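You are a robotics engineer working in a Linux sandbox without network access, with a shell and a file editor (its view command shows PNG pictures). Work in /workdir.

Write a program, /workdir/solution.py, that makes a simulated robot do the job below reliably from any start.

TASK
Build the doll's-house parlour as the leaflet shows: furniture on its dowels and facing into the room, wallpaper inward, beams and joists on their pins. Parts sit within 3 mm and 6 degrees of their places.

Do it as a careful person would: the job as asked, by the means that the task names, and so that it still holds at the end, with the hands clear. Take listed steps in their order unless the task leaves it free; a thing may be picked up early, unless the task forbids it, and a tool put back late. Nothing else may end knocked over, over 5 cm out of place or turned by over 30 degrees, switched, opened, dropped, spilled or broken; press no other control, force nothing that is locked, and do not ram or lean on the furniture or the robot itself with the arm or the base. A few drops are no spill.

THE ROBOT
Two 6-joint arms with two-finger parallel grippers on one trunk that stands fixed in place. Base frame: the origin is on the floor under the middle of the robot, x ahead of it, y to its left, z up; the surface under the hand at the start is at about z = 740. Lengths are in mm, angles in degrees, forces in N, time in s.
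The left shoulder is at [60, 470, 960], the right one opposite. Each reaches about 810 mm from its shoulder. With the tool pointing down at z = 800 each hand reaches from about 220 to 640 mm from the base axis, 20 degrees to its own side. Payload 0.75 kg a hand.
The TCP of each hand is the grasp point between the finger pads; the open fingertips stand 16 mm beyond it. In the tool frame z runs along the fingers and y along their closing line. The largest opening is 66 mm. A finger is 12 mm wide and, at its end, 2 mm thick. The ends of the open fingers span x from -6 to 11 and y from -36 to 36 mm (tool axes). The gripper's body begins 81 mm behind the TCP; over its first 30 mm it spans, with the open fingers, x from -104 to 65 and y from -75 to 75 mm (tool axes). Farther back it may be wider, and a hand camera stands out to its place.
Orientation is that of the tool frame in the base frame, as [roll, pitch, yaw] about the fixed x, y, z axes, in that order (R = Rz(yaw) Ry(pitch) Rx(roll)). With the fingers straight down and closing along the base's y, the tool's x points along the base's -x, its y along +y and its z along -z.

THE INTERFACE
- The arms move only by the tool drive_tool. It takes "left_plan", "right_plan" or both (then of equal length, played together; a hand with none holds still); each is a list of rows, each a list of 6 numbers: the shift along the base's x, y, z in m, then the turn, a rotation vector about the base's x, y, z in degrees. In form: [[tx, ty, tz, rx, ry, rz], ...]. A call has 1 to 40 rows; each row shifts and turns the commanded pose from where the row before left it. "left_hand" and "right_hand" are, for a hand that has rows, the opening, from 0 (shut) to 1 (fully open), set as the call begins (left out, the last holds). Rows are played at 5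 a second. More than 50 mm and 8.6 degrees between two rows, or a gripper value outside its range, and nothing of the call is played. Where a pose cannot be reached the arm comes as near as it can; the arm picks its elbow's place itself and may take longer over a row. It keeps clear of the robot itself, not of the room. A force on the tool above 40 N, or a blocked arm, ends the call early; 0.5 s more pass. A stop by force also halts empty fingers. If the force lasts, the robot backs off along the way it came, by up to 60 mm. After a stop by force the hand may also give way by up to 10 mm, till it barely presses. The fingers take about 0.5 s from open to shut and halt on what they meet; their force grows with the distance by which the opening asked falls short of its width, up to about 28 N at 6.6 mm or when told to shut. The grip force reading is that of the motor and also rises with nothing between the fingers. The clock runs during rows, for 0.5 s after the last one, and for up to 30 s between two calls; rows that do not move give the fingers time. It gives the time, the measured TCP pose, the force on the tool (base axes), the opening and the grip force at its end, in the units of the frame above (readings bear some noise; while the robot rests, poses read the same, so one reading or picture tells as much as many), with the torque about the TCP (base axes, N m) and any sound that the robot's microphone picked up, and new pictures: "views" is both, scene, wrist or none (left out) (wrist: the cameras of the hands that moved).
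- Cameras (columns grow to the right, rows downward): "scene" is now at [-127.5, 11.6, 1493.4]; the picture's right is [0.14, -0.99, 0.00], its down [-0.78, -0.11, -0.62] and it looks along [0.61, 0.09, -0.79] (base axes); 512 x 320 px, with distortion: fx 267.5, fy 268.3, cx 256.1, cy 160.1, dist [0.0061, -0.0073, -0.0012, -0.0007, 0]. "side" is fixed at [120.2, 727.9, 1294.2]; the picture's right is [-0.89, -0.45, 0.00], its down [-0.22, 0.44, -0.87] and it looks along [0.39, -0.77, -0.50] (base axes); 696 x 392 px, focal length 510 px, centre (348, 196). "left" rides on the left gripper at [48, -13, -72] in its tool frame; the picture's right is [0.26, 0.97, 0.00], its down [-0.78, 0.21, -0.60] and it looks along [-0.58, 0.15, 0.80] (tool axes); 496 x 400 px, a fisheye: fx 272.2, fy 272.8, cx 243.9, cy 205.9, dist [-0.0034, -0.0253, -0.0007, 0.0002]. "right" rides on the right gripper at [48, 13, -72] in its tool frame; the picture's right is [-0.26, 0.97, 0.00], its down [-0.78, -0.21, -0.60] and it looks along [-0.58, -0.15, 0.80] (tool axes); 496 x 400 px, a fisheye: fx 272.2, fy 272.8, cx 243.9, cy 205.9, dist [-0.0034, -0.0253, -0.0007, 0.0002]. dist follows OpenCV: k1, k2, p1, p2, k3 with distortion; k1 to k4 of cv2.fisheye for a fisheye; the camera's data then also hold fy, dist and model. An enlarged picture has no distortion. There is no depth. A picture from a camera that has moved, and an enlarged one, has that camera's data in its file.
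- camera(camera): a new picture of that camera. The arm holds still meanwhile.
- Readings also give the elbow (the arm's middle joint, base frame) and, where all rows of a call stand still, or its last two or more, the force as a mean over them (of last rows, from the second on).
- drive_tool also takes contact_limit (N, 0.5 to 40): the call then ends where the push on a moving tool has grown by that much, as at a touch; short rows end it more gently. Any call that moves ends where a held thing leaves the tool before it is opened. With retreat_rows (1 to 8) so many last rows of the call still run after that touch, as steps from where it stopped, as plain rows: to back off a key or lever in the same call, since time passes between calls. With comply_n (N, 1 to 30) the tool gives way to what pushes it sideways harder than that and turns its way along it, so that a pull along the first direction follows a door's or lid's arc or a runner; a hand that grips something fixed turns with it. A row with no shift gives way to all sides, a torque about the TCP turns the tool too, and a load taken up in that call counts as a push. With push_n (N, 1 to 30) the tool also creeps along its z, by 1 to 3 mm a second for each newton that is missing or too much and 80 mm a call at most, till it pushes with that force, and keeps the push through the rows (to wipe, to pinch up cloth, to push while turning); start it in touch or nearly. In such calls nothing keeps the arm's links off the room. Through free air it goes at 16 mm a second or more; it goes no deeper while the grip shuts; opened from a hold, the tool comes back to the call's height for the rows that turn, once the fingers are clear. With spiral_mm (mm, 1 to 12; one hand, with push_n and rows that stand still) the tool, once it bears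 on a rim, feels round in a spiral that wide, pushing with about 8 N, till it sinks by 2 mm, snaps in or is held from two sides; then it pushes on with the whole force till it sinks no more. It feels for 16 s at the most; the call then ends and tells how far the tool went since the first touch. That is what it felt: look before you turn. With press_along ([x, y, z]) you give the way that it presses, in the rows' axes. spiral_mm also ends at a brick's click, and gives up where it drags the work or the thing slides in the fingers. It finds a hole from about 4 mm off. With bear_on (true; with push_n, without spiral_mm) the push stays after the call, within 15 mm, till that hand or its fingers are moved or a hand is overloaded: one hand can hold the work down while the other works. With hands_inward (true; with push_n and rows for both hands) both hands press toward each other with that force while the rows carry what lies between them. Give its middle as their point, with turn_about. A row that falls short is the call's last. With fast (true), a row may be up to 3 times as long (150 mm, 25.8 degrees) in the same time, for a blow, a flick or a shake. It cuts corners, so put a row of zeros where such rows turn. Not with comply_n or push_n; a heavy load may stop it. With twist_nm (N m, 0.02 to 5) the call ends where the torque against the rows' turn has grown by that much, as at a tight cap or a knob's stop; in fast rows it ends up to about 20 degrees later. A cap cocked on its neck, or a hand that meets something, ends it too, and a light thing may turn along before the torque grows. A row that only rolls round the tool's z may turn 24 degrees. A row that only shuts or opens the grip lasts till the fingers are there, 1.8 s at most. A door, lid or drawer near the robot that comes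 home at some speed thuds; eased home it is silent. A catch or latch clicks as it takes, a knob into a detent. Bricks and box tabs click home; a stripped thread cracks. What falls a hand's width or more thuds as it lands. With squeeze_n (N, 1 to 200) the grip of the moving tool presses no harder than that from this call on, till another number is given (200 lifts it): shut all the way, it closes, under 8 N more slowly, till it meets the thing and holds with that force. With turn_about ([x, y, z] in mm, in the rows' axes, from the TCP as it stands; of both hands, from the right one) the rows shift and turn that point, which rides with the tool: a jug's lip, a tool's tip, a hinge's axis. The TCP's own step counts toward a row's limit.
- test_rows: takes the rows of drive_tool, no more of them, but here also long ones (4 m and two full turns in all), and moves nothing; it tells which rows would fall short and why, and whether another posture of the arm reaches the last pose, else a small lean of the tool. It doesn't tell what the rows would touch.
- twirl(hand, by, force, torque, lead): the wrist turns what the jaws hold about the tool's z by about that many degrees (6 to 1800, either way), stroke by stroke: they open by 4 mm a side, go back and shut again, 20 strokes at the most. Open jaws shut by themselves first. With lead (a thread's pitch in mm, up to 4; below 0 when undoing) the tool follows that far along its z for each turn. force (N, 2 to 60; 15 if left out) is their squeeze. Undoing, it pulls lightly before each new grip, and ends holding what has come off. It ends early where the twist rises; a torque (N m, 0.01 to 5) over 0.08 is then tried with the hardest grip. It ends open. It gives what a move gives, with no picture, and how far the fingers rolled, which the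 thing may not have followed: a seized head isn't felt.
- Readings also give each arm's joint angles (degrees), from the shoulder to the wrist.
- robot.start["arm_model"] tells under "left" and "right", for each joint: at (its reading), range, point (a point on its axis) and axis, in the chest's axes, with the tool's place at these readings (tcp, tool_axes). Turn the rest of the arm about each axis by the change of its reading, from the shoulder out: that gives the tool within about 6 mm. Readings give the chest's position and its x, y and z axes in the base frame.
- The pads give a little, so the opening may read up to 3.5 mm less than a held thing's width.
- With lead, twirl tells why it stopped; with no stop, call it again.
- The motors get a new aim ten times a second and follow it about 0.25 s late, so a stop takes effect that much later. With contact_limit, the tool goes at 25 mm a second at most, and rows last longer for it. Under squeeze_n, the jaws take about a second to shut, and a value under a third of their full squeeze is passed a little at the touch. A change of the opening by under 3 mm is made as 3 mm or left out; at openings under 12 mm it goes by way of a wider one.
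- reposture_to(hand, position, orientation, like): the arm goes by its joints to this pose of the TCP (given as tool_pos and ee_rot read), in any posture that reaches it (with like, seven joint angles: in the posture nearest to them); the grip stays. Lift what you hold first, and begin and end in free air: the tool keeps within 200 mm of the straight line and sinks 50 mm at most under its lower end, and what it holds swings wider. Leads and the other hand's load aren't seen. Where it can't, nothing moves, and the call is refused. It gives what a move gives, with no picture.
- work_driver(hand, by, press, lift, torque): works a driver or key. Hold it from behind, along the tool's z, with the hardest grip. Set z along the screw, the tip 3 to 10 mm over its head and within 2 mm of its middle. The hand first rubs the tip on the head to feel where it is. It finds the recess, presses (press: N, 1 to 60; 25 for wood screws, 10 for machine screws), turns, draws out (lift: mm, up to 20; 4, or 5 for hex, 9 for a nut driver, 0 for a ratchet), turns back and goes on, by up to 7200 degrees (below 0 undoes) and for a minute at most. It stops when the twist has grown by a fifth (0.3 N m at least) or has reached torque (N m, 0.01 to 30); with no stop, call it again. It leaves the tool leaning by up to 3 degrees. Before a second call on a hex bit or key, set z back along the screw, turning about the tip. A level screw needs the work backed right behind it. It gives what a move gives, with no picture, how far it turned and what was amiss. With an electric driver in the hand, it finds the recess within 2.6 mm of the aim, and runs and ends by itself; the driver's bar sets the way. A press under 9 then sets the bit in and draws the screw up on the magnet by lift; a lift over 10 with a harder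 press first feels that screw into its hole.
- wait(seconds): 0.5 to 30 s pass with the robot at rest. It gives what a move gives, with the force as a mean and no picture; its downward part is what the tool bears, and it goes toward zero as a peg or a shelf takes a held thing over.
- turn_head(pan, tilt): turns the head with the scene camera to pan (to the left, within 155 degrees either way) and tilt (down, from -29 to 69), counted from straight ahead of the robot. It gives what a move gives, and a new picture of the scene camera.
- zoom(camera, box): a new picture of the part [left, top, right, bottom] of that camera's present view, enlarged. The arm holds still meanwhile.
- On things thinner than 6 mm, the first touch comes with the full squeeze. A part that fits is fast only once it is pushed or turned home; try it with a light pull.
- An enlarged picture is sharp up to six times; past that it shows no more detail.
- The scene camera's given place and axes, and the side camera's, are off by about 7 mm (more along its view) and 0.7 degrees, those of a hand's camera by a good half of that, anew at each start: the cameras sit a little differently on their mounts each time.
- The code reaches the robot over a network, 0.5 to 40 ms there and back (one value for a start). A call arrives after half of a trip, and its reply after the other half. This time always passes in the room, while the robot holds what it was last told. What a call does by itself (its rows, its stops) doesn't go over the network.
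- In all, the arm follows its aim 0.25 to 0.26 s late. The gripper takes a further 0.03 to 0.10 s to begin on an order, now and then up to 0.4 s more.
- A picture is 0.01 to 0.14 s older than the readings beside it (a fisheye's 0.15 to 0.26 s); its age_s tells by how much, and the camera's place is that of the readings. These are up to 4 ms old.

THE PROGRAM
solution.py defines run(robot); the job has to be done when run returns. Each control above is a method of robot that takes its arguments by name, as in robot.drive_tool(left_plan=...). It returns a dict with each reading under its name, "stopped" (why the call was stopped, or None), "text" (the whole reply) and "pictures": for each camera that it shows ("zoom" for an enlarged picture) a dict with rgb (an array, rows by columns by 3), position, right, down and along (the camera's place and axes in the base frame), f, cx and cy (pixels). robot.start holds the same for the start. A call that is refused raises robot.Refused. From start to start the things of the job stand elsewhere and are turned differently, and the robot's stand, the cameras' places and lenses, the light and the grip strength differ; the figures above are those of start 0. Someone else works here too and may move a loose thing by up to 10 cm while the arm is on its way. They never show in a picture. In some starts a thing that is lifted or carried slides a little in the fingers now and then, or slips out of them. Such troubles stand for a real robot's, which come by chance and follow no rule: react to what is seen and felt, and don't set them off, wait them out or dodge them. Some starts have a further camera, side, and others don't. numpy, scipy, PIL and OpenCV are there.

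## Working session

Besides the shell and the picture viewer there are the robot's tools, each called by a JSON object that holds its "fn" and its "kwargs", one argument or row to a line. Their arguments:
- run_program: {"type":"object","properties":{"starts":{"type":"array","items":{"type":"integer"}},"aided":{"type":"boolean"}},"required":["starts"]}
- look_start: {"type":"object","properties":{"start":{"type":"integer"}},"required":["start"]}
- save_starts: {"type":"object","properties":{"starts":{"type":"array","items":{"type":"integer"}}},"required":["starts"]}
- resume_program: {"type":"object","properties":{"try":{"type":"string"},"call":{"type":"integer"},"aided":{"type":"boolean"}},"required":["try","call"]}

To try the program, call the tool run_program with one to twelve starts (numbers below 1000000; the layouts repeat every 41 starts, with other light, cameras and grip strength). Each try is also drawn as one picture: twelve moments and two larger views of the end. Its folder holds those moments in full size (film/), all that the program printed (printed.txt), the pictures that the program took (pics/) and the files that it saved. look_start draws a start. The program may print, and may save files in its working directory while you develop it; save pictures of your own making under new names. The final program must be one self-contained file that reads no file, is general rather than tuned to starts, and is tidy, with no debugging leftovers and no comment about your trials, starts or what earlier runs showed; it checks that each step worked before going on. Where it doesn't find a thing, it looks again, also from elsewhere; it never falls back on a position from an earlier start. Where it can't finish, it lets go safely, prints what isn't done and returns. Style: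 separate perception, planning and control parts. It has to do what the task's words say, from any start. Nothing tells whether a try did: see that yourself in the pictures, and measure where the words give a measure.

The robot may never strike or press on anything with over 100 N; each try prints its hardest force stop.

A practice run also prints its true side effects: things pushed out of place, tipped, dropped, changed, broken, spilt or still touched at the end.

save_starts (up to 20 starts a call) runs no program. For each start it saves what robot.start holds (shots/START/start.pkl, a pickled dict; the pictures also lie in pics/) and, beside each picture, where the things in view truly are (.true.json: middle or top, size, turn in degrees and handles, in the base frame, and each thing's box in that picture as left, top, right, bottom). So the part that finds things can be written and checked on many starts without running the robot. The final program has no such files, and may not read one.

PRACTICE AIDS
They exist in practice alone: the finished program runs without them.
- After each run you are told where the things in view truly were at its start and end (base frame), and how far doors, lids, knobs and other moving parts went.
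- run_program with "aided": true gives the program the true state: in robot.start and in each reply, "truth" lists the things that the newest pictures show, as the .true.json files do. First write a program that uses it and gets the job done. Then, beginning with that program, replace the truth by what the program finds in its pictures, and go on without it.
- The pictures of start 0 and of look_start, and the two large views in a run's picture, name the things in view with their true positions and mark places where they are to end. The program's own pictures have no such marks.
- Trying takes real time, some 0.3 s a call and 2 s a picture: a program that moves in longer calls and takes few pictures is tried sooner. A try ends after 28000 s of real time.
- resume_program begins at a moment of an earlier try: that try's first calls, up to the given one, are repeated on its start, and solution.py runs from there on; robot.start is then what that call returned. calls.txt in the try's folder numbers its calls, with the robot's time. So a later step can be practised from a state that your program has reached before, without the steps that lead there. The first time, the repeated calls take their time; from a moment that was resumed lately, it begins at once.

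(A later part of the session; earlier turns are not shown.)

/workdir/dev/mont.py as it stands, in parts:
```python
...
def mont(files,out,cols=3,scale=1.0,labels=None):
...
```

```bash
cd /workdir; ls runs/037_start50/pics | grep zoom.png | tr '\n' ' ' | cut -c1-2500; cat dev/mont.py; ls runs/037_start50/pics | tail -5
```

```text
004_zoom.png 005_zoom.png 006_zoom.png 007_zoom.png 008_zoom.png 009_zoom.png 010_zoom.png 011_zoom.png 013_zoom.png 015_zoom.png 016_zoom.png 032_zoom.png 033_zoom.png 034_zoom.png 035_zoom.png 038_zoom.png 040_zoom.png 050_zoom.png 056_zoom.png 065_zoom.png 071_zoom.png 081_zoom.png 084_zoom.png 088_zoom.png 091_zoom.png 098_zoom.png 104_zoom.png 105_zoom.png 106_zoom.png 107_zoom.png 108_zoom.png 111_zoom.png 113_zoom.png 120_zoom.png 123_zoom.png 128_zoom.png 132_zoom.png 134_zoom.png 141_zoom.png 145_zoom.png 148_zoom.png 151_zoom.png 160_zoom.png 166_zoom.png 167_zoom.png 168_zoom.png 169_zoom.png 170_zoom.png 173_zoom.png 175_zoom.png 181_zoom.png 184_zoom.png 185_zoom.png 188_zoom.png 189_zoom.png 190_zoom.png 192_zoom.png 193_zoom.png 194_zoom.png 195_zoom.png 196_zoom.png 199_zoom.png 200_zoom.png 201_zoom.png 202_zoom.png 203_zoom.png 212_zoom.png 213_zoom.png 214_zoom.png 216_zoom.png 218_zoom.png 219_zoom.png 222_zoom.png 223_zoom.png 224_zoom.png 225_zoom.png 226_zoom.png 227_zoom.png 228_zoom.png 229_zoom.png 230_zoom.png 233_zoom.png 235_zoom.png 242_zoom.png 244_zoom.png 246_zoom.png 249_zoom.png 252_zoom.png 259_zoom.png 265_zoom.png 266_zoom.png 267_zoom.png 268_zoom.png 269_zoom.png 271_zoom.png 273_zoom.png 281_zoom.png 285_zoom.png 288_zoom.png 291_zoom.png 298_zoom.png 304_zoom.png 305_zoom.png 306_zoom.png 307_zoom.png 308_zoom.png 311_zoom.png 313_zoom.png 320_zoom.png 325_zoom.png 328_zoom.png 331_zoom.png 336_zoom.png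 342_zoom.png 343_zoom.png 349_zoom.png 350_zoom.png 351_zoom.png 352_zoom.png 366_zoom.png 368_zoom.png 370_zoom.png 372_zoom.png 374_zoom.png 376_zoom.png 378_zoom.png 387_zoom.png 388_zoom.png 389_zoom.png 390_zoom.png 392_zoom.png 394_zoom.png 400_zoom.png 404_zoom.png 407_zoom.png 410_zoom.png 417_zoom.png 423_zoom.png 424_zoom.png 426_zoom.png 427_zoom.png 428_zoom.png 432_zoom.png 434_zoom.png 440_zoom.png 446_zoom.png 454_zoom.png 457_zoom.png 460_zoom.png 463_zoom.png 474_zoom.png 480_zoom.png 481_zoom.png 482_zoom.png 483_zoom.png 484_zoom.png 486_zoom.png 488_zoom.png 496_zoom.png 498_zoom.png 501_zoom.png 504_zoom.png 512_zoom.png 519_zoom.png 520_zoom.png 521_zoom.png 522_zoom.png 523_zoom.png 525_zoom.png 527_zoom.png 533_zoom.png 536_zoom.png 539_zoom.png 543_zoom.png 549_zoom.png 555_zoom.png 556_zoom.png 557_zoom.png 558_zoom.png 559_zoom.png 561_zoom.png 563_zoom.png 569_zoom.png 572_zoom.png 576_zoom.png 579_zoom.png 586_zoom.png 594_zoom.png 600_zoom.png 601_zoom.png 602_zoom.png 603_zoom.png 604_
import sys,cv2,numpy as np
def mont(files,out,cols=3,scale=1.0,labels=None):
    ims=[cv2.imread(f) if isinstance(f,str) else f for f in files]
    if scale!=1: ims=[cv2.resize(i,None,fx=scale,fy=scale,interpolation=cv2.INTER_AREA if scale<1 else cv2.INTER_CUBIC) for i in ims]
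    h=max(i.shape[0] for i in ims);w=max(i.shape[1] for i in ims)
    rows=(len(ims)+cols-1)//cols
    M=np.zeros((rows*h,cols*w,3),np.uint8)
    for k,i in enumerate(ims):
        r,c=divmod(k,cols);M[r*h:r*h+i.shape[0],c*w:c*w+i.shape[1]]=i
        lab=labels[k] if labels else (files[k].split('/')[-1] if isinstance(files[k],str) else '')
        cv2.putText(M,str(lab),(c*w+3,r*h+14),cv2.FONT_HERSHEY_SIMPLEX,0.45,(0,255,255),1)
    cv2.imwrite(out,M)
if __name__=='__main__':
    mont(sys.argv[4:],sys.argv[1],int(sys.argv[2]),float(sys.argv[3]))
830_zoom.png
832_zoom.json
832_zoom.png
834_zoom.json
834_zoom.png
```

```bash
cd /workdir/runs/037_start50/pics; f=$(ls | grep zoom.png | awk -F_ '$1>=586 && $1<=760'); echo $f; python3 /workdir/dev/mont.py /workdir/v/a.png 7 0.42 $f
```

```text
586_zoom.png 594_zoom.png 600_zoom.png 601_zoom.png 602_zoom.png 603_zoom.png 604_zoom.png 606_zoom.png 608_zoom.png 615_zoom.png 619_zoom.png 622_zoom.png 625_zoom.png 628_zoom.png 634_zoom.png 645_zoom.png 651_zoom.png 652_zoom.png 653_zoom.png 654_zoom.png 655_zoom.png 657_zoom.png 659_zoom.png 665_zoom.png 670_zoom.png 679_zoom.png 684_zoom.png 687_zoom.png 690_zoom.png 695_zoom.png 705_zoom.png 712_zoom.png 713_zoom.png 714_zoom.png 715_zoom.png 718_zoom.png 720_zoom.png 726_zoom.png 731_zoom.png 741_zoom.png 744_zoom.png 747_zoom.png 750_zoom.png 756_zoom.png
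```

View /workdir/v/a.png

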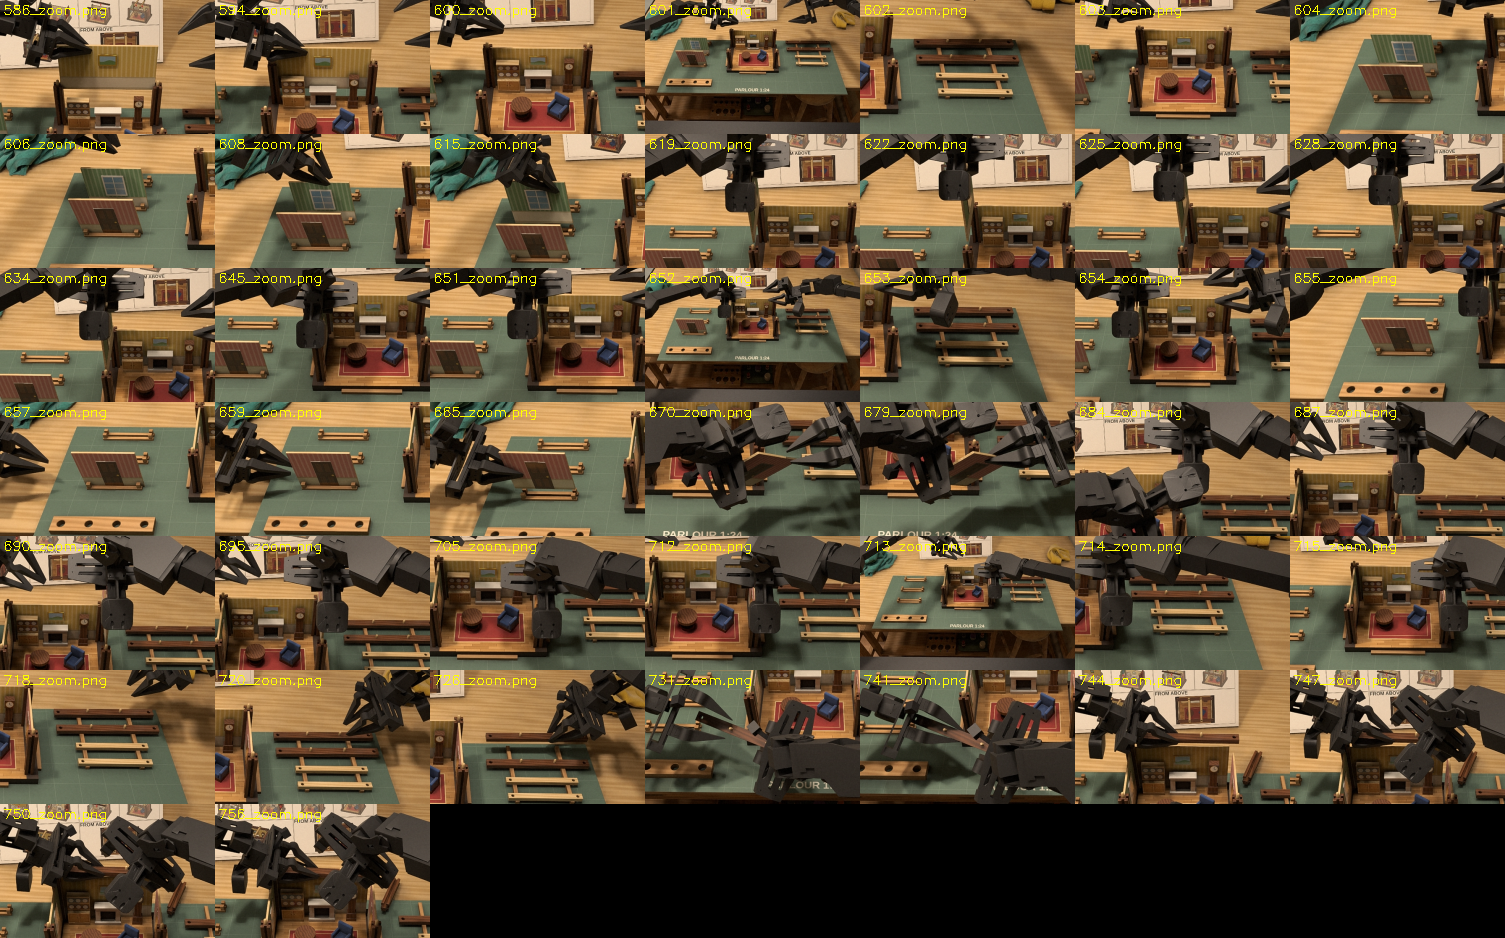

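```bash
cd /workdir/runs/037_start50/pics; f=$(ls | grep .png | awk -F_ '$1>=686 && $1<=718'); echo $f; python3 /workdir/dev/mont.py /workdir/v/a.png 5 0.7 $f
```

```text
686_right.png 687_zoom.png 688_left.png 689_right.png 690_zoom.png 691_left.png 694_right.png 695_zoom.png 696_left.png 704_right.png 705_zoom.png 706_left.png 709_right.png 711_left.png 712_zoom.png 713_zoom.png 714_zoom.png 715_zoom.png 717_right.png 718_zoom.png
```

View /workdir/v/a.png

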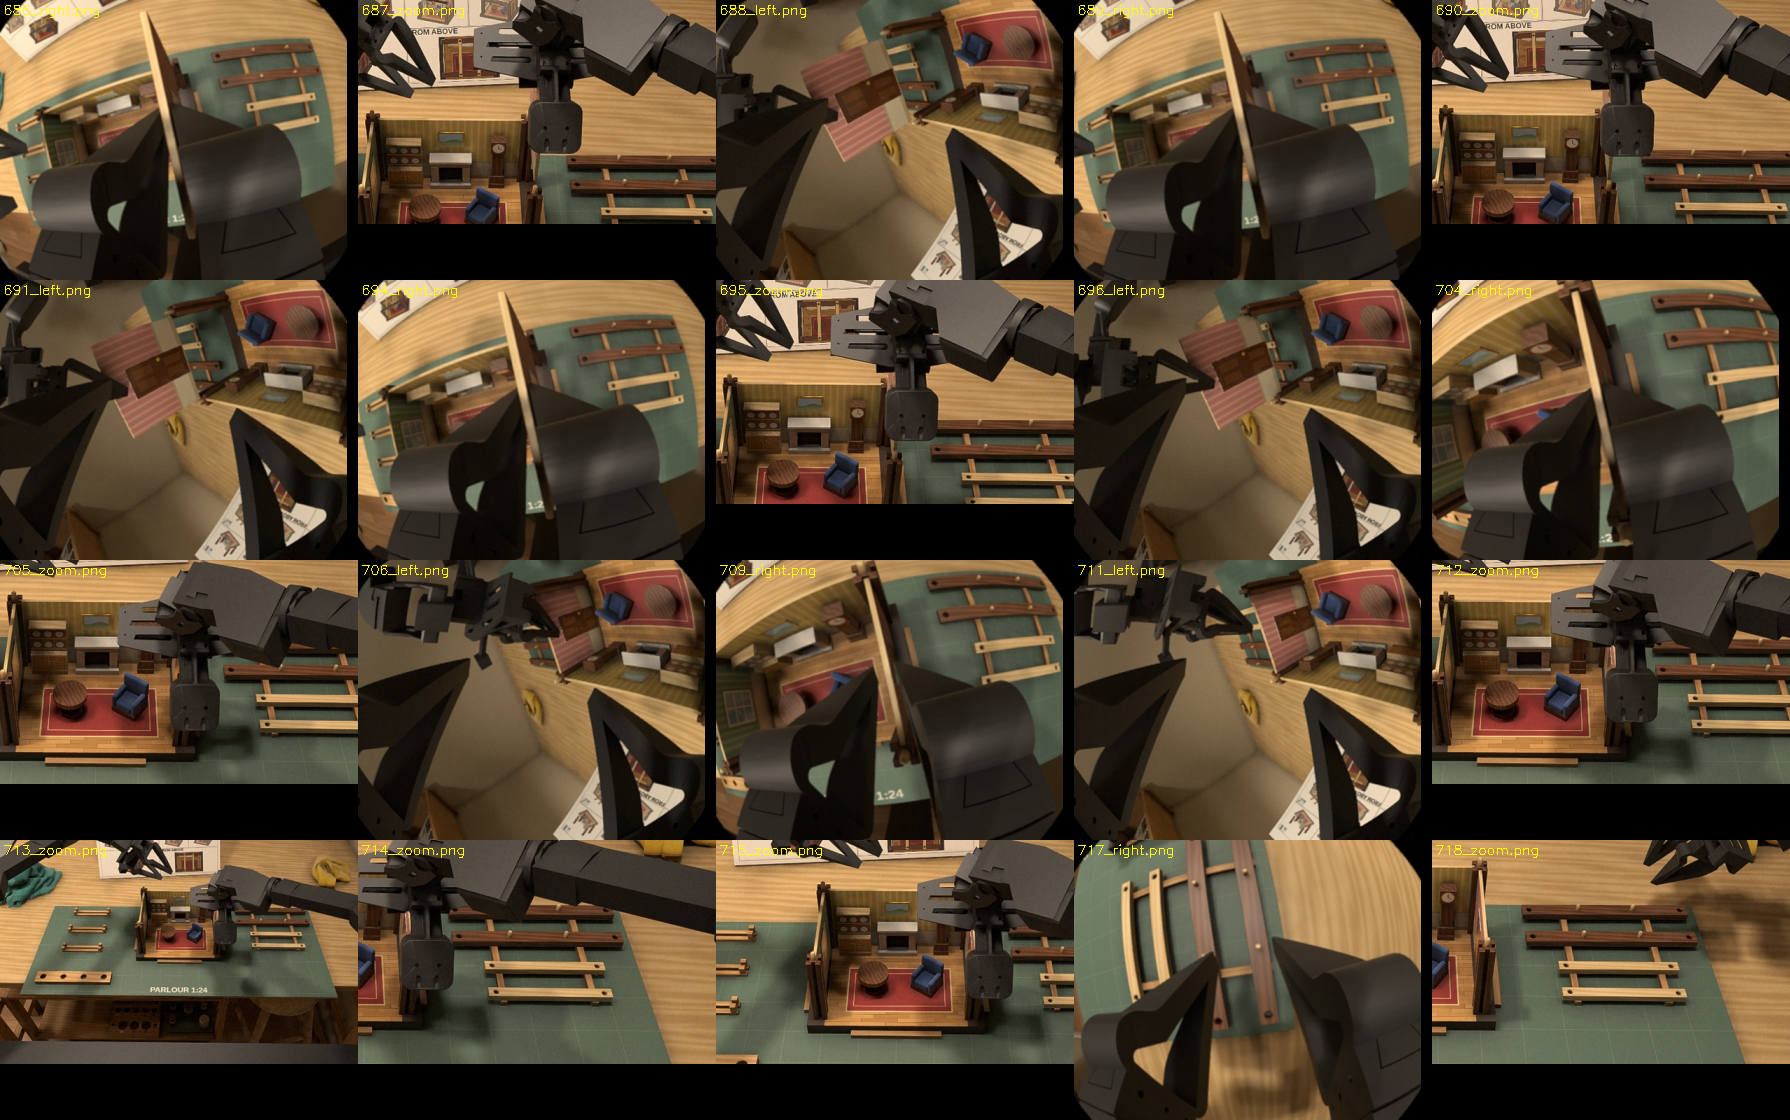

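```bash
cd /workdir/runs/037_start50/pics; python3 - <<'E'
import cv2,numpy as np,sys
sys.path.insert(0,'/workdir/dev')
from mont import mont
g=lambda im:(255*(im/255.)**0.6).astype(np.uint8)
def c(f,x0,y0,x1,y1,s): return g(cv2.resize(cv2.imread(f)[y0:y1,x0:x1],None,fx=s,fy=s,interpolation=cv2.INTER_CUBIC))
mont([c('696_left.png',200,50,400,250,2.5),c('706_left.png',200,20,400,220,2.5),c('711_left.png',200,20,400,220,2.5),c('704_right.png',120,0,320,200,2.5),c('709_right.png',120,0,320,200,2.5),c('718_zoom.png',0,20,200,220,2.5)],'/workdir/v/a.png',3,1,['696','706','711','704','709','718'])
E
cd /workdir; ls runs/037_start50/st; sed -n '660,670p' runs/037_start50/calls.txt
```

```text
118.pkl
145.pkl
155.pkl
158.pkl
163.pkl
166.pkl
169.pkl
172.pkl
175.pkl
180.pkl
190.pkl
201.pkl
211.pkl
237.pkl
248.pkl
274.pkl
28.pkl
285.pkl
307.pkl
315.pkl
351.pkl
361.pkl
387.pkl
413.pkl
441.pkl
452.pkl
478.pkl
488.pkl
513.pkl
523.pkl
557.pkl
567.pkl
606.pkl
630.pkl
66.pkl
664.pkl
690.pkl
732.pkl
733.pkl
735.pkl
736.pkl
738.pkl
739.pkl
741.pkl
742.pkl
744.pkl
745.pkl
747.pkl
748.pkl
750.pkl
751.pkl
753.pkl
754.pkl
90.pkl
660 1094.0 s camera
661 1094.1 s zoom
662 1094.7 s zoom
663 1094.8 s zoom
664 1094.9 s zoom
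665 1108.3 s drive_tool
666 1113.8 s drive_tool
667 1113.9 s zoom
668 1115.5 s drive_tool
669 1115.6 s zoom
670 1117.9 s drive_tool
```

View /workdir/v/a.png

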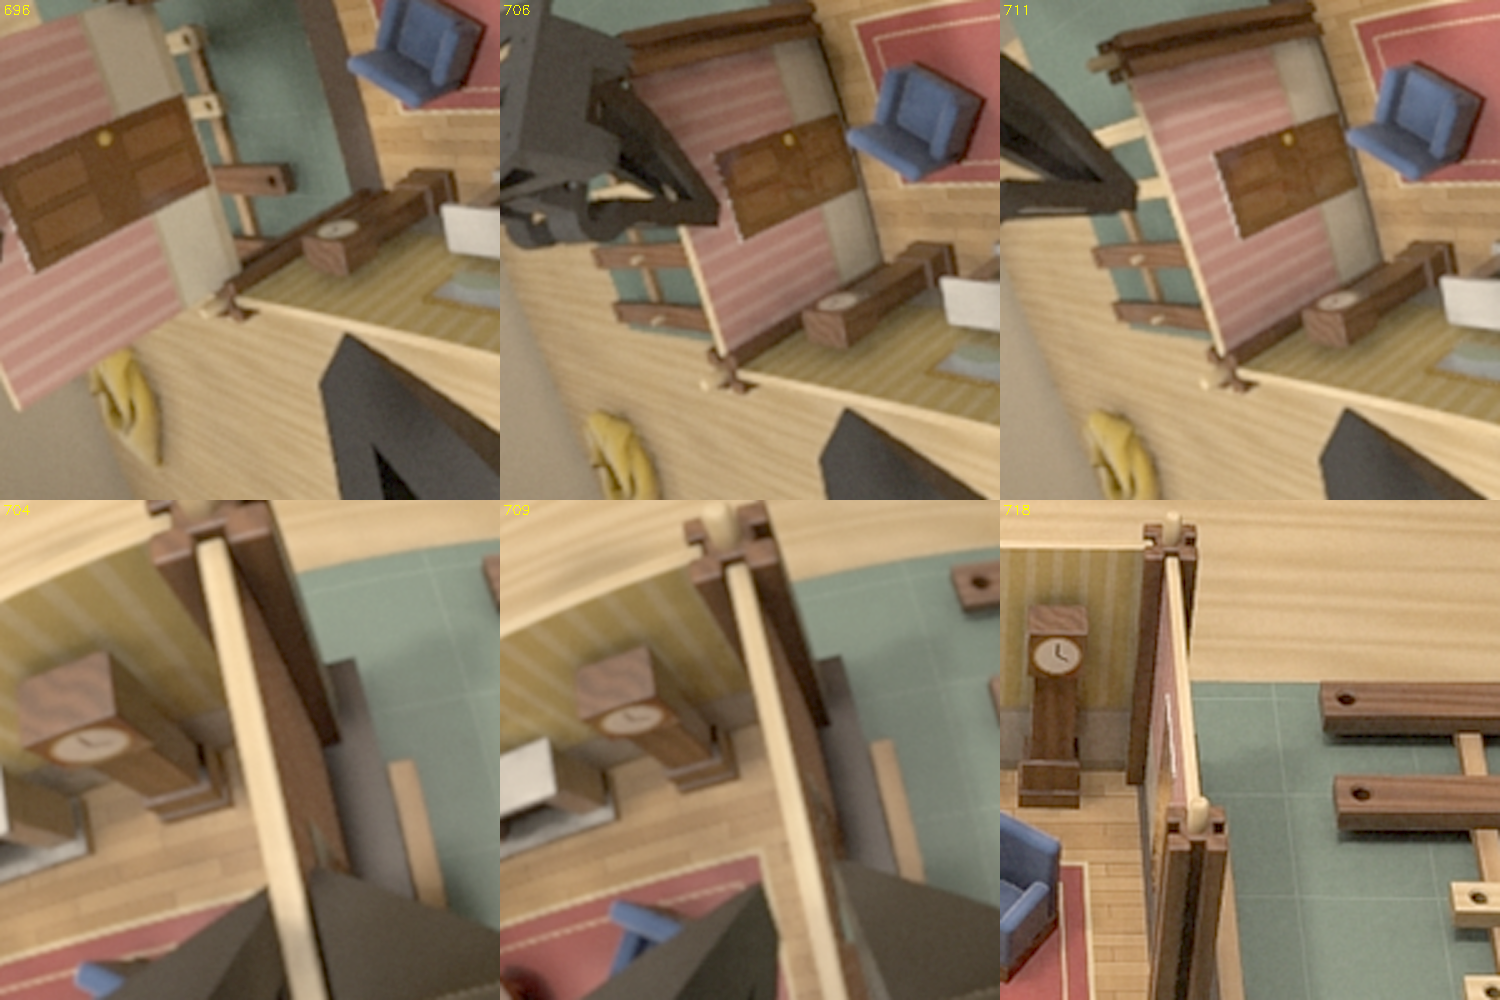

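```bash
cd /workdir/runs/037_start50/pics; f=$(ls | grep .png | awk -F_ '$1>=719 && $1<=747'); echo $f; python3 /workdir/dev/mont.py /workdir/v/a.png 5 0.7 $f
```

```text
719_right.png 720_zoom.png 721_right.png 722_right.png 725_right.png 726_zoom.png 729_left.png 730_right.png 731_zoom.png 732_left.png 733_left.png 735_left.png 740_left.png 741_zoom.png 742_right.png 743_left.png 744_zoom.png 746_left.png 747_zoom.png
```

View /workdir/v/a.png

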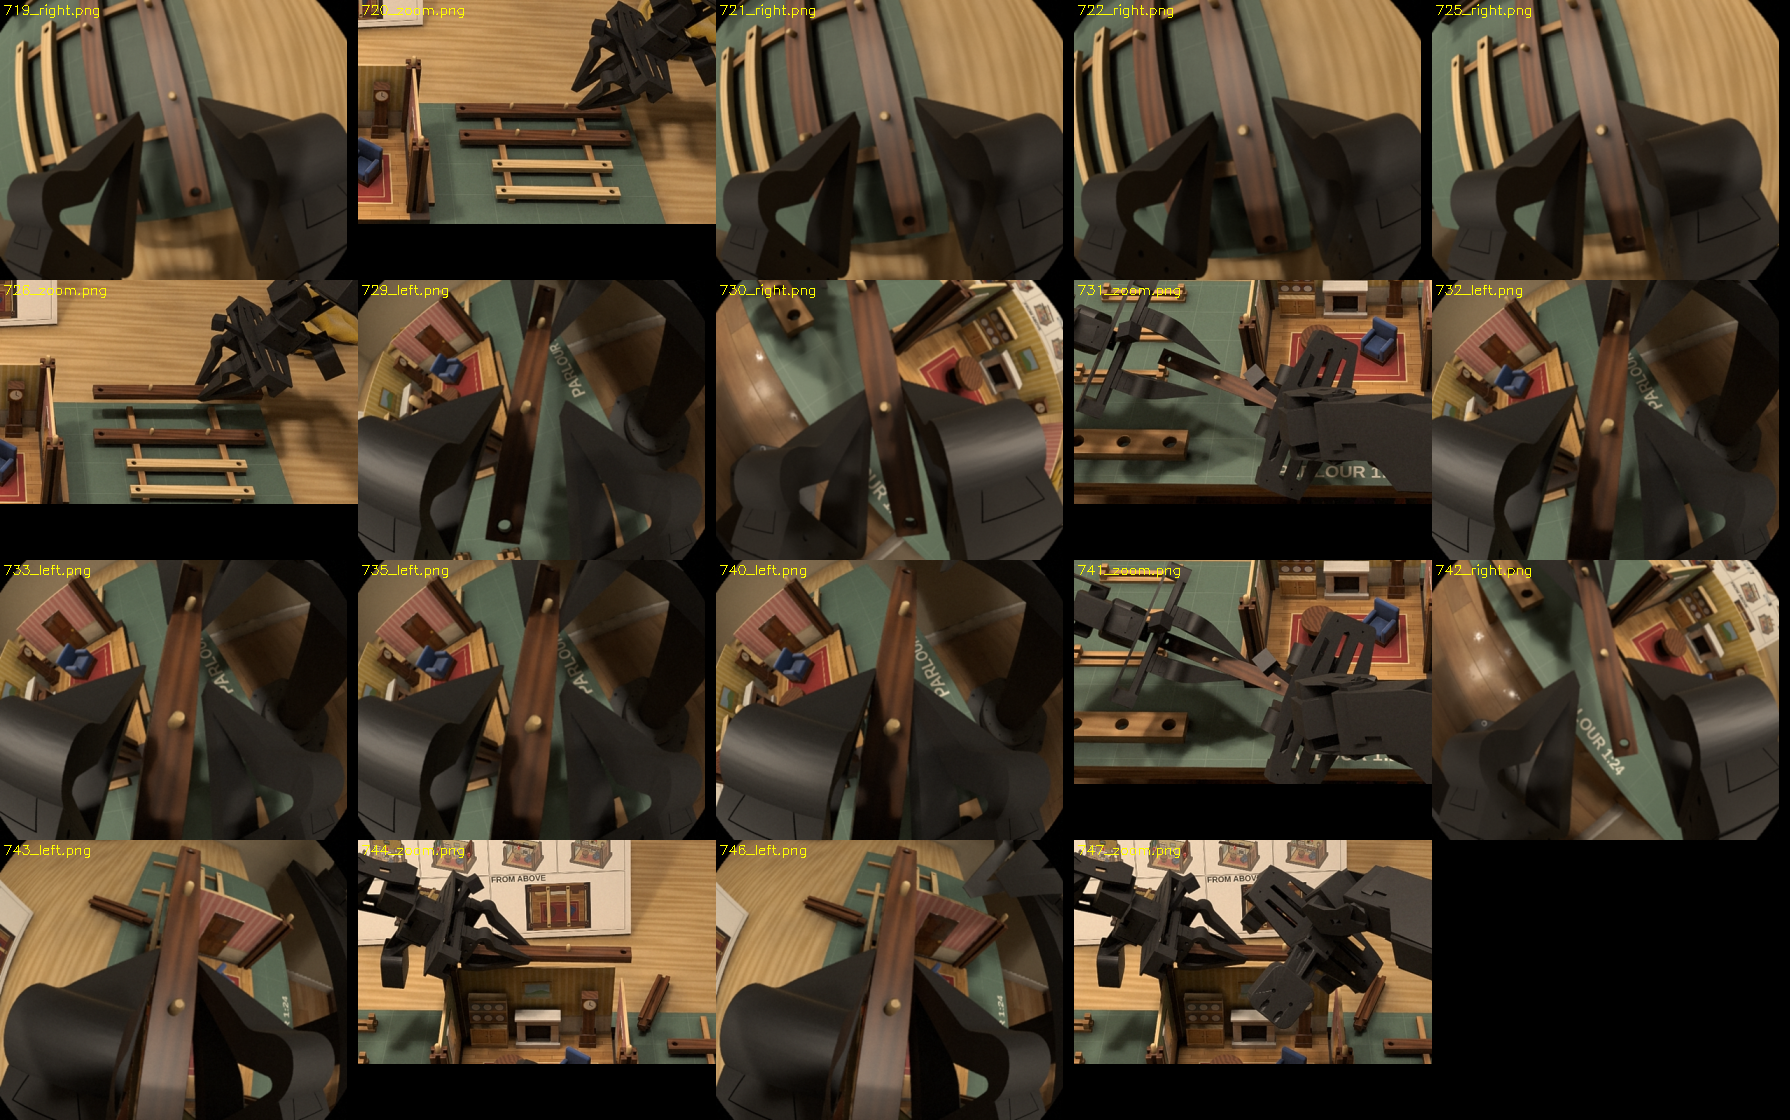

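```bash
cd /workdir/runs/037_start50/pics; python3 - <<'E'
import cv2,numpy as np,sys
sys.path.insert(0,'/workdir/dev')
from mont import mont
g=lambda im:(255*(im/255.)**0.6).astype(np.uint8)
def c(f,x0,y0,x1,y1,s): return g(cv2.resize(cv2.imread(f)[y0:y1,x0:x1],None,fx=s,fy=s,interpolation=cv2.INTER_CUBIC))
mont([c('729_left.png',0,0,250,250,2.4),c('740_left.png',0,0,250,250,2.4),c('743_left.png',100,0,350,250,2.4)],'/workdir/v/a.png',3,1,['729','740','743'])
E
cd /workdir; sed -n '674,693p' runs/037_start50/calls.txt; cat src/33_plans.py
```

```text
674 1125.6 s drive_tool
675 1125.6 s zoom
676 1134.6 s drive_tool
677 1141.7 s drive_tool
678 1146.7 s drive_tool
679 1146.8 s camera
680 1146.9 s zoom
681 1149.9 s drive_tool
682 1151.9 s drive_tool
683 1153.4 s drive_tool
684 1155.0 s drive_tool
685 1156.4 s drive_tool
686 1157.9 s drive_tool
687 1160.4 s drive_tool
688 1160.4 s camera
689 1160.6 s zoom
690 1160.6 s camera
691 1169.4 s drive_tool
692 1169.5 s zoom
693 1174.6 s drive_tool


# ======================================================================================
# Planning: which hand holds a part how, and where the hands meet and look from
# ======================================================================================

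STAND_OFF, LIFT, HOVER = 34.0, 28.0, 5.0
# Where the arms reach the back of the room at ease, and how far the mat can come before it catches on the bench's edge.
HANDY_DISTANCE, LONGEST_DRAW = 495.0, 86.0


def strain(side, q, bend, leeway=0.0):
    """A cost for postures near the arm's limits, infinite beyond them."""
    room = np.minimum(q - bend - JOINT_LOW, JOINT_HIGH - q + bend)
    room[..., 2] = np.minimum(q[..., 2] - JOINT_LOW[2], room[..., 2] - 8)
    cost = (np.maximum(1 - room / (10, 9, 26, 20, 18, 20), 0) ** 2 * (4, 4, 5, 4, 4, 4)).sum(-1)
    return np.where((room + leeway > (2, 0.8, 1.5, 4, 3, 4)).all(-1), cost, np.inf)


def crowding(clearance, least=2.2, leeway=0.0):
    return np.where(clearance + leeway > least, 5 * np.maximum(1 - (clearance - least) / 8, 0) ** 2, np.inf)


def varied(poses, cost, count, apart=9.0):
    """Indices of cheap poses that differ from each other."""
    marks = np.c_[poses[:, :3, 3], 28 * poses[:, :3, 2], 10 * poses[:, :3, 0]]
    cost, chosen = cost.copy(), []
    while len(chosen) < count and np.isfinite(cost.min()):
        chosen.append(cost.argmin())
        distance = np.linalg.norm(marks - marks[chosen[-1]], axis=1)
        cost += np.where(distance < apart, np.inf, 0.5 * np.exp(-distance / 18))
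    return np.array(chosen, int)


def blindness(side, tools, head, foot):
    """A cost for tool poses at which a hand's camera looks away from the floor, the more if the hand hides a foot from the head."""
    blind = np.clip(1.1 + 2 * tools[:, 2, :3] @ (-0.58, 0.15 * side, 0.8), 0, 1)
    off_sight = np.linalg.norm(np.cross(tools[:, :3, 3] - 110 * tools[:, :3, 2] - foot, unit(head - foot)), axis=1)
    return blind * (1 + 2.5 * np.clip((120 - off_sight) / 50, 0, 1))


def taking(tools):
    """The stations, as (tool poses, play of the fingers), of picking a part up."""
    return ([(tools @ pose(-back * Z), PLAY) for back in (0, 14, STAND_OFF)]
            + [(pose(14 * Z) @ tools, 0), (pose(LIFT * Z) @ tools @ pose(-4 * Z), 0)])


def leaving(tools, early, top):
    """The stations of lowering a part from top to early above its seat, and letting it go."""
    return ([(pose((early + up) * Z) @ tools @ pose(-back * Z), 7) for up, back in ((0, 0), (1, 14), (3, 28))]
            + [(pose(rise * Z) @ tools, 0) for rise in ((early + top) / 2, top)])


class Landing:
    """How a held part is set in a place: its final pose, and how far above that it is let go."""

    def __init__(self, cost, place, seat, early):
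        self.cost, self.seat, self.early, self.entry, self.aside = cost, seat, early, place.entry, place.aside

    def height_of(self, part):
        return part.pose[2, 3] - self.seat[2, 3]

    def at(self, height):
        """The part's pose on its way in, some way short of its seat."""
        steering = np.interp(height, self.entry * np.array([0.2, 0.4, 0.85, 0.95]), (0, 1, 1, 0))
        return shifted(self.seat, height * Z + steering * self.aside)


class Plan:
    """The holds that take a part to a place, and its poses where they change."""

    def __init__(self, cost, place, holds, meetings=()):
        self.cost, self.place, self.holds, self.meetings = cost, place, holds, meetings


class Planner:
    def __init__(self, world):
        self.world, self.failures = world, {hand: [] for hand in world.hands}

    def _wariness(self, hand, tools):
        """A cost for tool poses like those at which a hand has failed before."""
        return sum(5 * np.exp(-np.linalg.norm((tools - failed)[:, :3] * (0, 40, 60, 1), axis=(1, 2)) / 25)
                   for failed in self.failures[hand])

    def obstacles(self, ignore=(), arm=None):
        """The fixtures and the parts but for some, the room, and maybe an arm."""
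        groups = [(thing.shape.blocks, thing.pose) for thing in self.world.besides(*ignore)]
        groups += [(corners, self.world.bench.pose @ at) for corners, at in SURROUNDINGS]
        groups.append((TRUNK, inverse(self.world.reckoning.kit)))
        if arm:
            links = self.world.links(arm)
            groups += [(hand_blocks(arm.side, arm.opening), links[5]), (FOREARM, links[2]), (UPPER_LINK, links[1])]
        return Obstacles(groups)

    def space(self, hand, obstacles=None, opening=None):
        """The room for a hand, by default as things stand now."""
        world, load = self.world, self.world.load(hand)
        bend, shift = world.reckoning.errors(hand.side, hand.q)
        carried = apply(inverse(load.hold.grasp), load.shape.blocks) if load and obstacles is None else None
        return Space(hand.side, shifted(world.reckoning.kit, -shift), bend,
                     obstacles or self.obstacles([load], world.other(hand)),
                     hand.opening if opening is None else opening, carried)

    def comfortable(self, hand, tool):
        space = self.space(hand)
        return strain(hand.side, space.joints(tool), space.bend) < 3

    def _rate(self, hand, obstacles, widths, stations):
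        """The cost of each of some ways for a hand, given their stations."""
        space, cost, postures = self.space(hand, obstacles), np.zeros(len(widths)), []
        leeway = 1.3 if self.world.load(hand) and len(widths) < 25 else 0.0
        for tools, _ in stations:
            alive, q = np.isfinite(cost), np.zeros((len(widths), 6))
            q[alive] = space.joints(tools[alive])
            postures.append(q)
            cost[alive] = np.maximum(cost[alive], strain(hand.side, q[alive], space.bend, leeway))
            cost[np.abs(q - postures[0]).max(1) > 70] = np.inf
        clear = np.full(len(widths), 10.0)
        for width, (q, (_, play)) in itertools.product(np.unique(widths), zip(postures, stations)):
            chosen = np.flatnonzero((widths == width) & np.isfinite(cost) & (clear > 2 - leeway))
            if len(chosen):
                space.pieces = hand_pieces(hand.side, min(width + play, FULL_OPENING))
                clear[chosen] = np.minimum(clear[chosen], space.clearance(q[chosen], 10))
        return cost + crowding(clear, leeway=leeway)

    def picking(self, hand, part):
        """The cost of each grasp for picking a part up where it is."""
        grasps = GRASPS[part.name]
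        tools = part.pose @ grasps.poses
        cost = self._rate(hand, self.obstacles([part]), grasps.width, taking(tools)) + self._wariness(hand, tools)
        return cost + 0.6 * grasps.cost + 0.012 * np.linalg.norm(grasps.poses[:, :3, 3] - part.shape.middle, axis=1)

    def setting(self, hand, part, place, grasps, widths):
        """For grasps on a part: the cost of setting it in its place, and how early it is let go."""
        obstacles, top, tools = self.obstacles([part]), place.entry + HOVER + 6, place.pose @ grasps
        cost, early = np.full(len(grasps), np.inf), np.zeros(len(grasps))
        for height in np.unique(place.early * np.array([0, 0.35, 0.65, 1])):
            extra = height and 2 + 2 * height / place.early
            k = np.flatnonzero(cost > extra + 1)
            rated = extra + self._rate(hand, obstacles, widths[k], leaving(tools[k], height, top))
            early[k[rated < cost[k]]], cost[k] = height, np.minimum(cost[k], rated)
        pads = (grasps @ np.r_[PAD, 1])[:, :3]
        levers = np.linalg.norm(np.cross(pads * (1, 1, 0), Z) * grasps[:, :3, 1], axis=1)
        cost += 0.035 * levers + 0.008 * np.linalg.norm(pads - part.shape.middle, axis=1) + 0.02 * pads[:, 2]
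        cost += blindness(hand.side, tools, apply(inverse(self.world.reckoning.kit), HEAD), place.pose[:3, 3])
        return cost + 1.6 * self._wariness(hand, tools), early

    def _finishing(self, hand, part, place):
        """The cost of each listed grasp for the last stage, with the part turned whichever way suits."""
        grasps = GRASPS[part.name]
        cost = self.setting(hand, part, place, grasps.poses, grasps.width)[0].reshape(-1, grasps.families)
        return np.tile(cost.min(0), len(cost)) + grasps.cost

    def landing(self, part, place):
        """How the hand that holds a part can set it in a place; or None."""
        turns, hold = SYMMETRIES[part.name], part.hold
        cost, early = self.setting(hold.hand, part, place, turns @ hold.grasp, np.full(len(turns), hold.width))
        best = cost.argmin()
        return Landing(cost[best], place, place.pose @ turns[best], early[best]) if np.isfinite(cost[best]) else None

    def handy_draw(self):
        """How far the mat should be drawn in for the arms to work at ease at the back of the room."""
        draw = (self.world.reckoning.kit @ self.world.bench.pose)[0, 3] - HANDY_DISTANCE
        blocked = any(part.on_bench and part.corners[:, 0].min() < MAT_X[0] for part in self.world.parts)
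        return min(draw, LONGEST_DRAW) if draw > 25 and not blocked else 0.0

    def towing(self, hand, M):
        """The best hold on a fixture by which a hand can help to slide the mat by a motion; or None."""
        fixture = POST_RACK if hand.side > 0 else RAILS
        grasps, space = GRASPS[fixture.name], self.space(hand)
        cost = self._rate(hand, self.obstacles([fixture]), grasps.width, taking(grasps.poses)[:3])
        cost += strain(hand.side, space.joints(M @ grasps.poses), space.bend) + grasps.cost + self._wariness(hand, grasps.poses)
        best = cost.argmin()
        return Hold(hand, grasps.poses[best], grasps.width[best], grasps.cost[best]) if np.isfinite(cost[best]) else None

    def way_out(self, part):
        """How far a part has to be lifted to come well clear of what it stands in."""
        rises = np.arange(0, 130, 4)
        clear = self.obstacles([part]).clearance(part.shape.blocks, np.array([shifted(part.pose, r * Z) for r in rises]), 3)
        rise = rises[np.argmax(clear > 1.5)]
        return rise + 8 * (rise > 0)

    def _fitting(self, giver, taker, grasps, widths):
        """The cost, for lack of room between the hands, of each grasp by which the taker may take over."""
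        blocks = hand_blocks(giver.hand.side, giver.opening - 4)
        obstacles = Obstacles([(blocks, giver.grasp), (blocks, giver.grasp @ pose(-25 * Z))])
        clear = np.full(len(grasps), 14.0)
        for width, back in itertools.product(np.unique(widths), (0, 20)):
            chosen = np.flatnonzero((widths == width) & (clear > 4))
            if len(chosen):
                pieces = hand_pieces(taker.side, min(width + PLAY, FULL_OPENING))
                clear[chosen] = np.minimum(clear[chosen], obstacles.clearance(pieces, grasps[chosen] @ pose(-back * Z), 14))
        return crowding(clear, 5) + 1.5 * np.maximum(grasps[:, :3, 2] @ giver.grasp[:3, 2] - 0.1, 0)

    def _chains(self, part, place, picks, ends):
        """Sequences of holds that take a part to its place, cheapest first, as (cost, holds)."""
        grasps, hands = GRASPS[part.name], self.world.hands

        def holds(hand, cost, count):
            return [(cost[k], Hold(hand, grasps.poses[k], grasps.width[k], grasps.cost[k])) for k in varied(grasps.poses, cost, count)]

        if part.holder:
            firsts, landing = [(part.hold.weakness / 2, part.hold)], self.landing(part, place)
            found = [(landing.cost + part.hold.weakness - 1.5, [part.hold])] if landing else []
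        else:
            found = [(cost, [hold]) for hand in hands for cost, hold in holds(hand, picks[hand] + ends[hand], 3)]
            firsts = [entry for hand in hands for entry in holds(hand, picks[hand] + 0.4 * grasps.cost, 14)]
        lasts = {hand: varied(grasps.poses, ends[hand], 400 if part.holder else 90, 4 if part.holder else 7) for hand in hands}

        def extend(cost, chain, chosen, rest, count):
            taker = self.world.other(chain[-1].hand)
            total = np.full(len(grasps.poses), np.inf)
            total[chosen] = cost + 3.5 + rest[chosen] + self._fitting(chain[-1], taker, grasps.poses[chosen], grasps.width[chosen])
            return [(c, chain + [hold]) for c, hold in holds(taker, total, count)]

        def close(cost, chain):
            taker = self.world.other(chain[-1].hand)
            return extend(cost, chain, lasts[taker], ends[taker], 3)

        found += [entry for cost, hold in firsts for entry in close(cost, [hold])]
        if min([cost for cost, _ in found], default=np.inf) > 11:
            between = varied(grasps.poses, grasps.cost, 250)
            for cost, hold in sorted(firsts, key=lambda entry: entry[0])[:8]:
                if len(lasts[hold.hand]):
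                    found += [entry for link in extend(cost, [hold], between, grasps.cost, 30 if part.holder else 8)
                              for entry in close(*link)]
        return sorted(found, key=lambda entry: entry[0])

    def meeting(self, part, giver, taker):
        """A pose of the part, low over the mat, at which one hold can pass to the other; or None."""
        turns = Rotation.random(1500, random_state=0).as_matrix()
        spots = np.array(list(itertools.product((-150, -90), (-90, 0, 90), (110, 170, 240))))
        poses = np.tile(np.eye(4), (len(turns) * len(spots), 1, 1))
        poses[:, :3, :3] = np.repeat(turns, len(spots), 0)
        middle = (giver.grasp[:3, 3] + taker.grasp[:3, 3]) / 2
        poses[:, :3, 3] = np.tile(spots, (len(turns), 1)) - poses[:, :3, :3] @ middle
        obstacles = self.obstacles([part])
        cost, postures = np.tile(spots[:, 2] / 70, len(turns)) + 0.7 * (1 - poses[:, 2, 2]), []
        for hold, back in itertools.product((giver, taker), (0, STAND_OFF + 15)):
            space = self.space(hold.hand, obstacles, hold.opening)
            q = space.joints(poses @ hold.grasp @ pose(-back * Z))
            cost += strain(hold.hand.side, q, space.bend) + ((q[:, 3] / 150) ** 2 + (q[:, 5] / 190) ** 2 + ((q[:, 4] - 60) / 70) ** 2) / 2
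            cost += self._wariness(hold.hand, poses @ hold.grasp)
            postures.append((space, q))
        best = np.argsort(cost)[:400]
        best = best[np.isfinite(cost[best])]
        if not len(best):
            return None
        clear = obstacles.clearance(part.shape.blocks, poses[best], 30)
        for space, q in postures:
            clear = np.minimum(clear, space.clearance(q[best], 30))
        cost = cost[best] + crowding(clear / 3, 6)
        return poses[best[cost.argmin()]] if np.isfinite(cost.min()) else None

    def _parkings(self, part):
        """Free poses on the mat, within reach of both hands, in which a part can rest."""
        shape, turns = part.shape, RESTING_TURNS[part.name]
        turns = turns[(turns[:, 2, 2] > 0.9) | (np.arange(len(turns)) % 3 == 0)]
        obstacles = Obstacles([(thing.shape.blocks, thing.pose) for thing in self.world.besides(part, FIXTURES[0], self.world.bench)])
        poses = []
        for R, side in itertools.product(turns, (-1, 1)):
            spots = np.array([(x, side * y, 0) for y in range(0, 330, 40) for x in (-140, -160, -120)])
            at = np.array([pose(spot - (R @ shape.middle) * (1, 1, 0) - (shape.points @ R[2]).min() * Z, R) for spot in spots])
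            free = (obstacles.clearance(shape.blocks, at, 20) > 18) & ((at[:, 0, :3] @ shape.points.T).min(1) + at[:, 0, 3] > MAT_X[0] + 6)
            poses += list(at[free][[0, 3, 6][:(free.sum() + 2) // 3]][1 if side > 0 else 0:][:2])
        return np.array(poses).reshape(-1, 4, 4)

    def rack_places(self, part):
        """The empty slots of the rack in which the hand that holds a wall can stand it."""
        places = [Place(kind, at, 17.3) for slot in SLOTS for kind, at in slot if kind == part.name in WALLS and self.world.vacant(at)]
        return [place for place in places if self.landing(part, place)]

    def free_spot(self, part):
        """The nearest clear pose on the mat for a held part, turned only about the upright; or None."""
        space, turns = self.space(part.holder), [turn(yaw * Z) @ part.pose[:3, :3] for yaw in range(0, 360, 30)]
        poses = np.array([pose((x, y, 0) - (R @ part.shape.middle) * (1, 1, 0) - (part.shape.points @ R[2]).min() * Z, R)
                          for R in turns for x in (-135, -100, -40, 20) for y in range(-360, 361, 40)])
        q = space.joints(pose(15 * Z) @ poses @ part.hold.grasp)
        cost = strain(space.side, q, space.bend) + np.linalg.norm(q - part.holder.q, axis=1) / 50 + crowding(space.clearance(q), 10)
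        return poses[cost.argmin()] if np.isfinite(cost.min()) else None

    def _by_parking(self, part, picks, ends):
        """A plan that sets a part down where it can be taken again by a better grasp; or None."""
        grasps, obstacles, poses = GRASPS[part.name], self.obstacles([part]), self._parkings(part)

        def legs(hand, tools, widths, cost, stations):
            rated = self._rate(hand, obstacles, np.tile(widths, len(poses)), stations((poses[:, None] @ tools).reshape(-1, 4, 4)))
            return rated.reshape(len(poses), -1) + cost

        onward, options = 30 + 6.0 * (poses[:, 2, 2] < 0.9) + np.abs(poses[:, 1, 3]) / 30, []
        for hand in self.world.hands:
            k = varied(grasps.poses, ends[hand], 50, 7)
            if len(k) and len(poses):
                onward = np.minimum(onward, legs(hand, grasps.poses[k], grasps.width[k], ends[hand][k] + 0.6 * grasps.cost[k], taking).min(1))
        for hand in [part.holder] if part.holder else self.world.hands:
            if part.holder:
                k, tools, widths, cost = [0], part.hold.grasp[None], np.array([part.hold.width]), 0
            else:
                k = varied(grasps.poses, picks[hand] + 0.6 * grasps.cost, 40, 7)
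                tools, widths, cost = grasps.poses[k], grasps.width[k], (picks[hand] + 0.6 * grasps.cost)[k]
            if len(tools) and len(poses):
                total = legs(hand, tools, widths, cost, lambda at: leaving(at, 0, HOVER + 3)) + onward[:, None] + 5 + 4 * (poses[:, 2, 2, None] < 0.9)
                spot, best = np.unravel_index(total.argmin(), total.shape)
                options.append(Plan(total.min(), Place(part.name, poses[spot], 0), [Hold(hand, tools[best], widths[best], grasps.cost[k[best]])]))
        return min((plan for plan in options if np.isfinite(plan.cost)), key=lambda plan: plan.cost, default=None)

    def plan(self, part, place):
        """The cheapest workable plan that brings a part to its place, or nearer to that; or None."""
        best, hands = None, self.world.hands
        if part.holder:
            part.hold.weakness = weakness_of(part.name, part.hold.grasp[None], part.hold.width)[0]
        ends = {hand: self._finishing(hand, part, place) for hand in hands}
        picks = {hand: self.picking(hand, part) for hand in hands if not part.holder}
        for cost, holds in self._chains(part, place, picks, ends)[:12]:
            meetings = [self.meeting(part, a, b) for a, b in zip(holds, holds[1:])]
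            if all(at is not None for at in meetings):
                best = Plan(cost, place, holds, meetings)
                break
        if best and best.cost < 15:
            return best
        parked = None if part.name in WALLS else self._by_parking(part, picks, ends)
        return min(filter(None, (best, parked)), key=lambda plan: plan.cost, default=None)

    def vantages(self, hand, focus, keep_clear):
        """Some (cost, tool pose) from which a hand's camera looks at a point, clear of the other hand's poses."""
        camera, gaze = np.array([48, -13 * hand.side, -72]), turn((-7 * hand.side, -15, 0))
        poses = []
        for heading, dip, roll in itertools.product(range(0, 360, 20), (18, 32, 46, 62), (0, -50, 50, -100, 100)):
            R = turn(heading * Z) @ turn((dip - 90) * Y) @ np.diag([-1.0, 1, -1]) @ turn(roll * Z)
            poses += [pose(focus - distance * R[:, 2] - R @ gaze.T @ camera, R @ gaze.T) for distance in (155, 200, 260)]
        poses, other = np.array(poses), self.world.other(hand)
        space = self.space(hand)
        q = space.joints(poses)
        cost = strain(hand.side, q, space.bend) + np.linalg.norm(q - hand.q, axis=1) / 150
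        cost[q[:, 2] < 25] = np.inf
        chosen = np.flatnonzero(np.isfinite(cost))
        if len(chosen):
            blocks = hand_blocks(other.side, other.opening + PLAY)
            ahead = Obstacles([(blocks, tool) for tool in keep_clear]).clearance(space.pieces, poses[chosen], 40)
            cost[chosen] += crowding(np.minimum(space.clearance(q[chosen]), ahead - 8) / 3, 6)
        return [(cost[k], poses[k]) for k in varied(poses, cost, 22, 40)]
```

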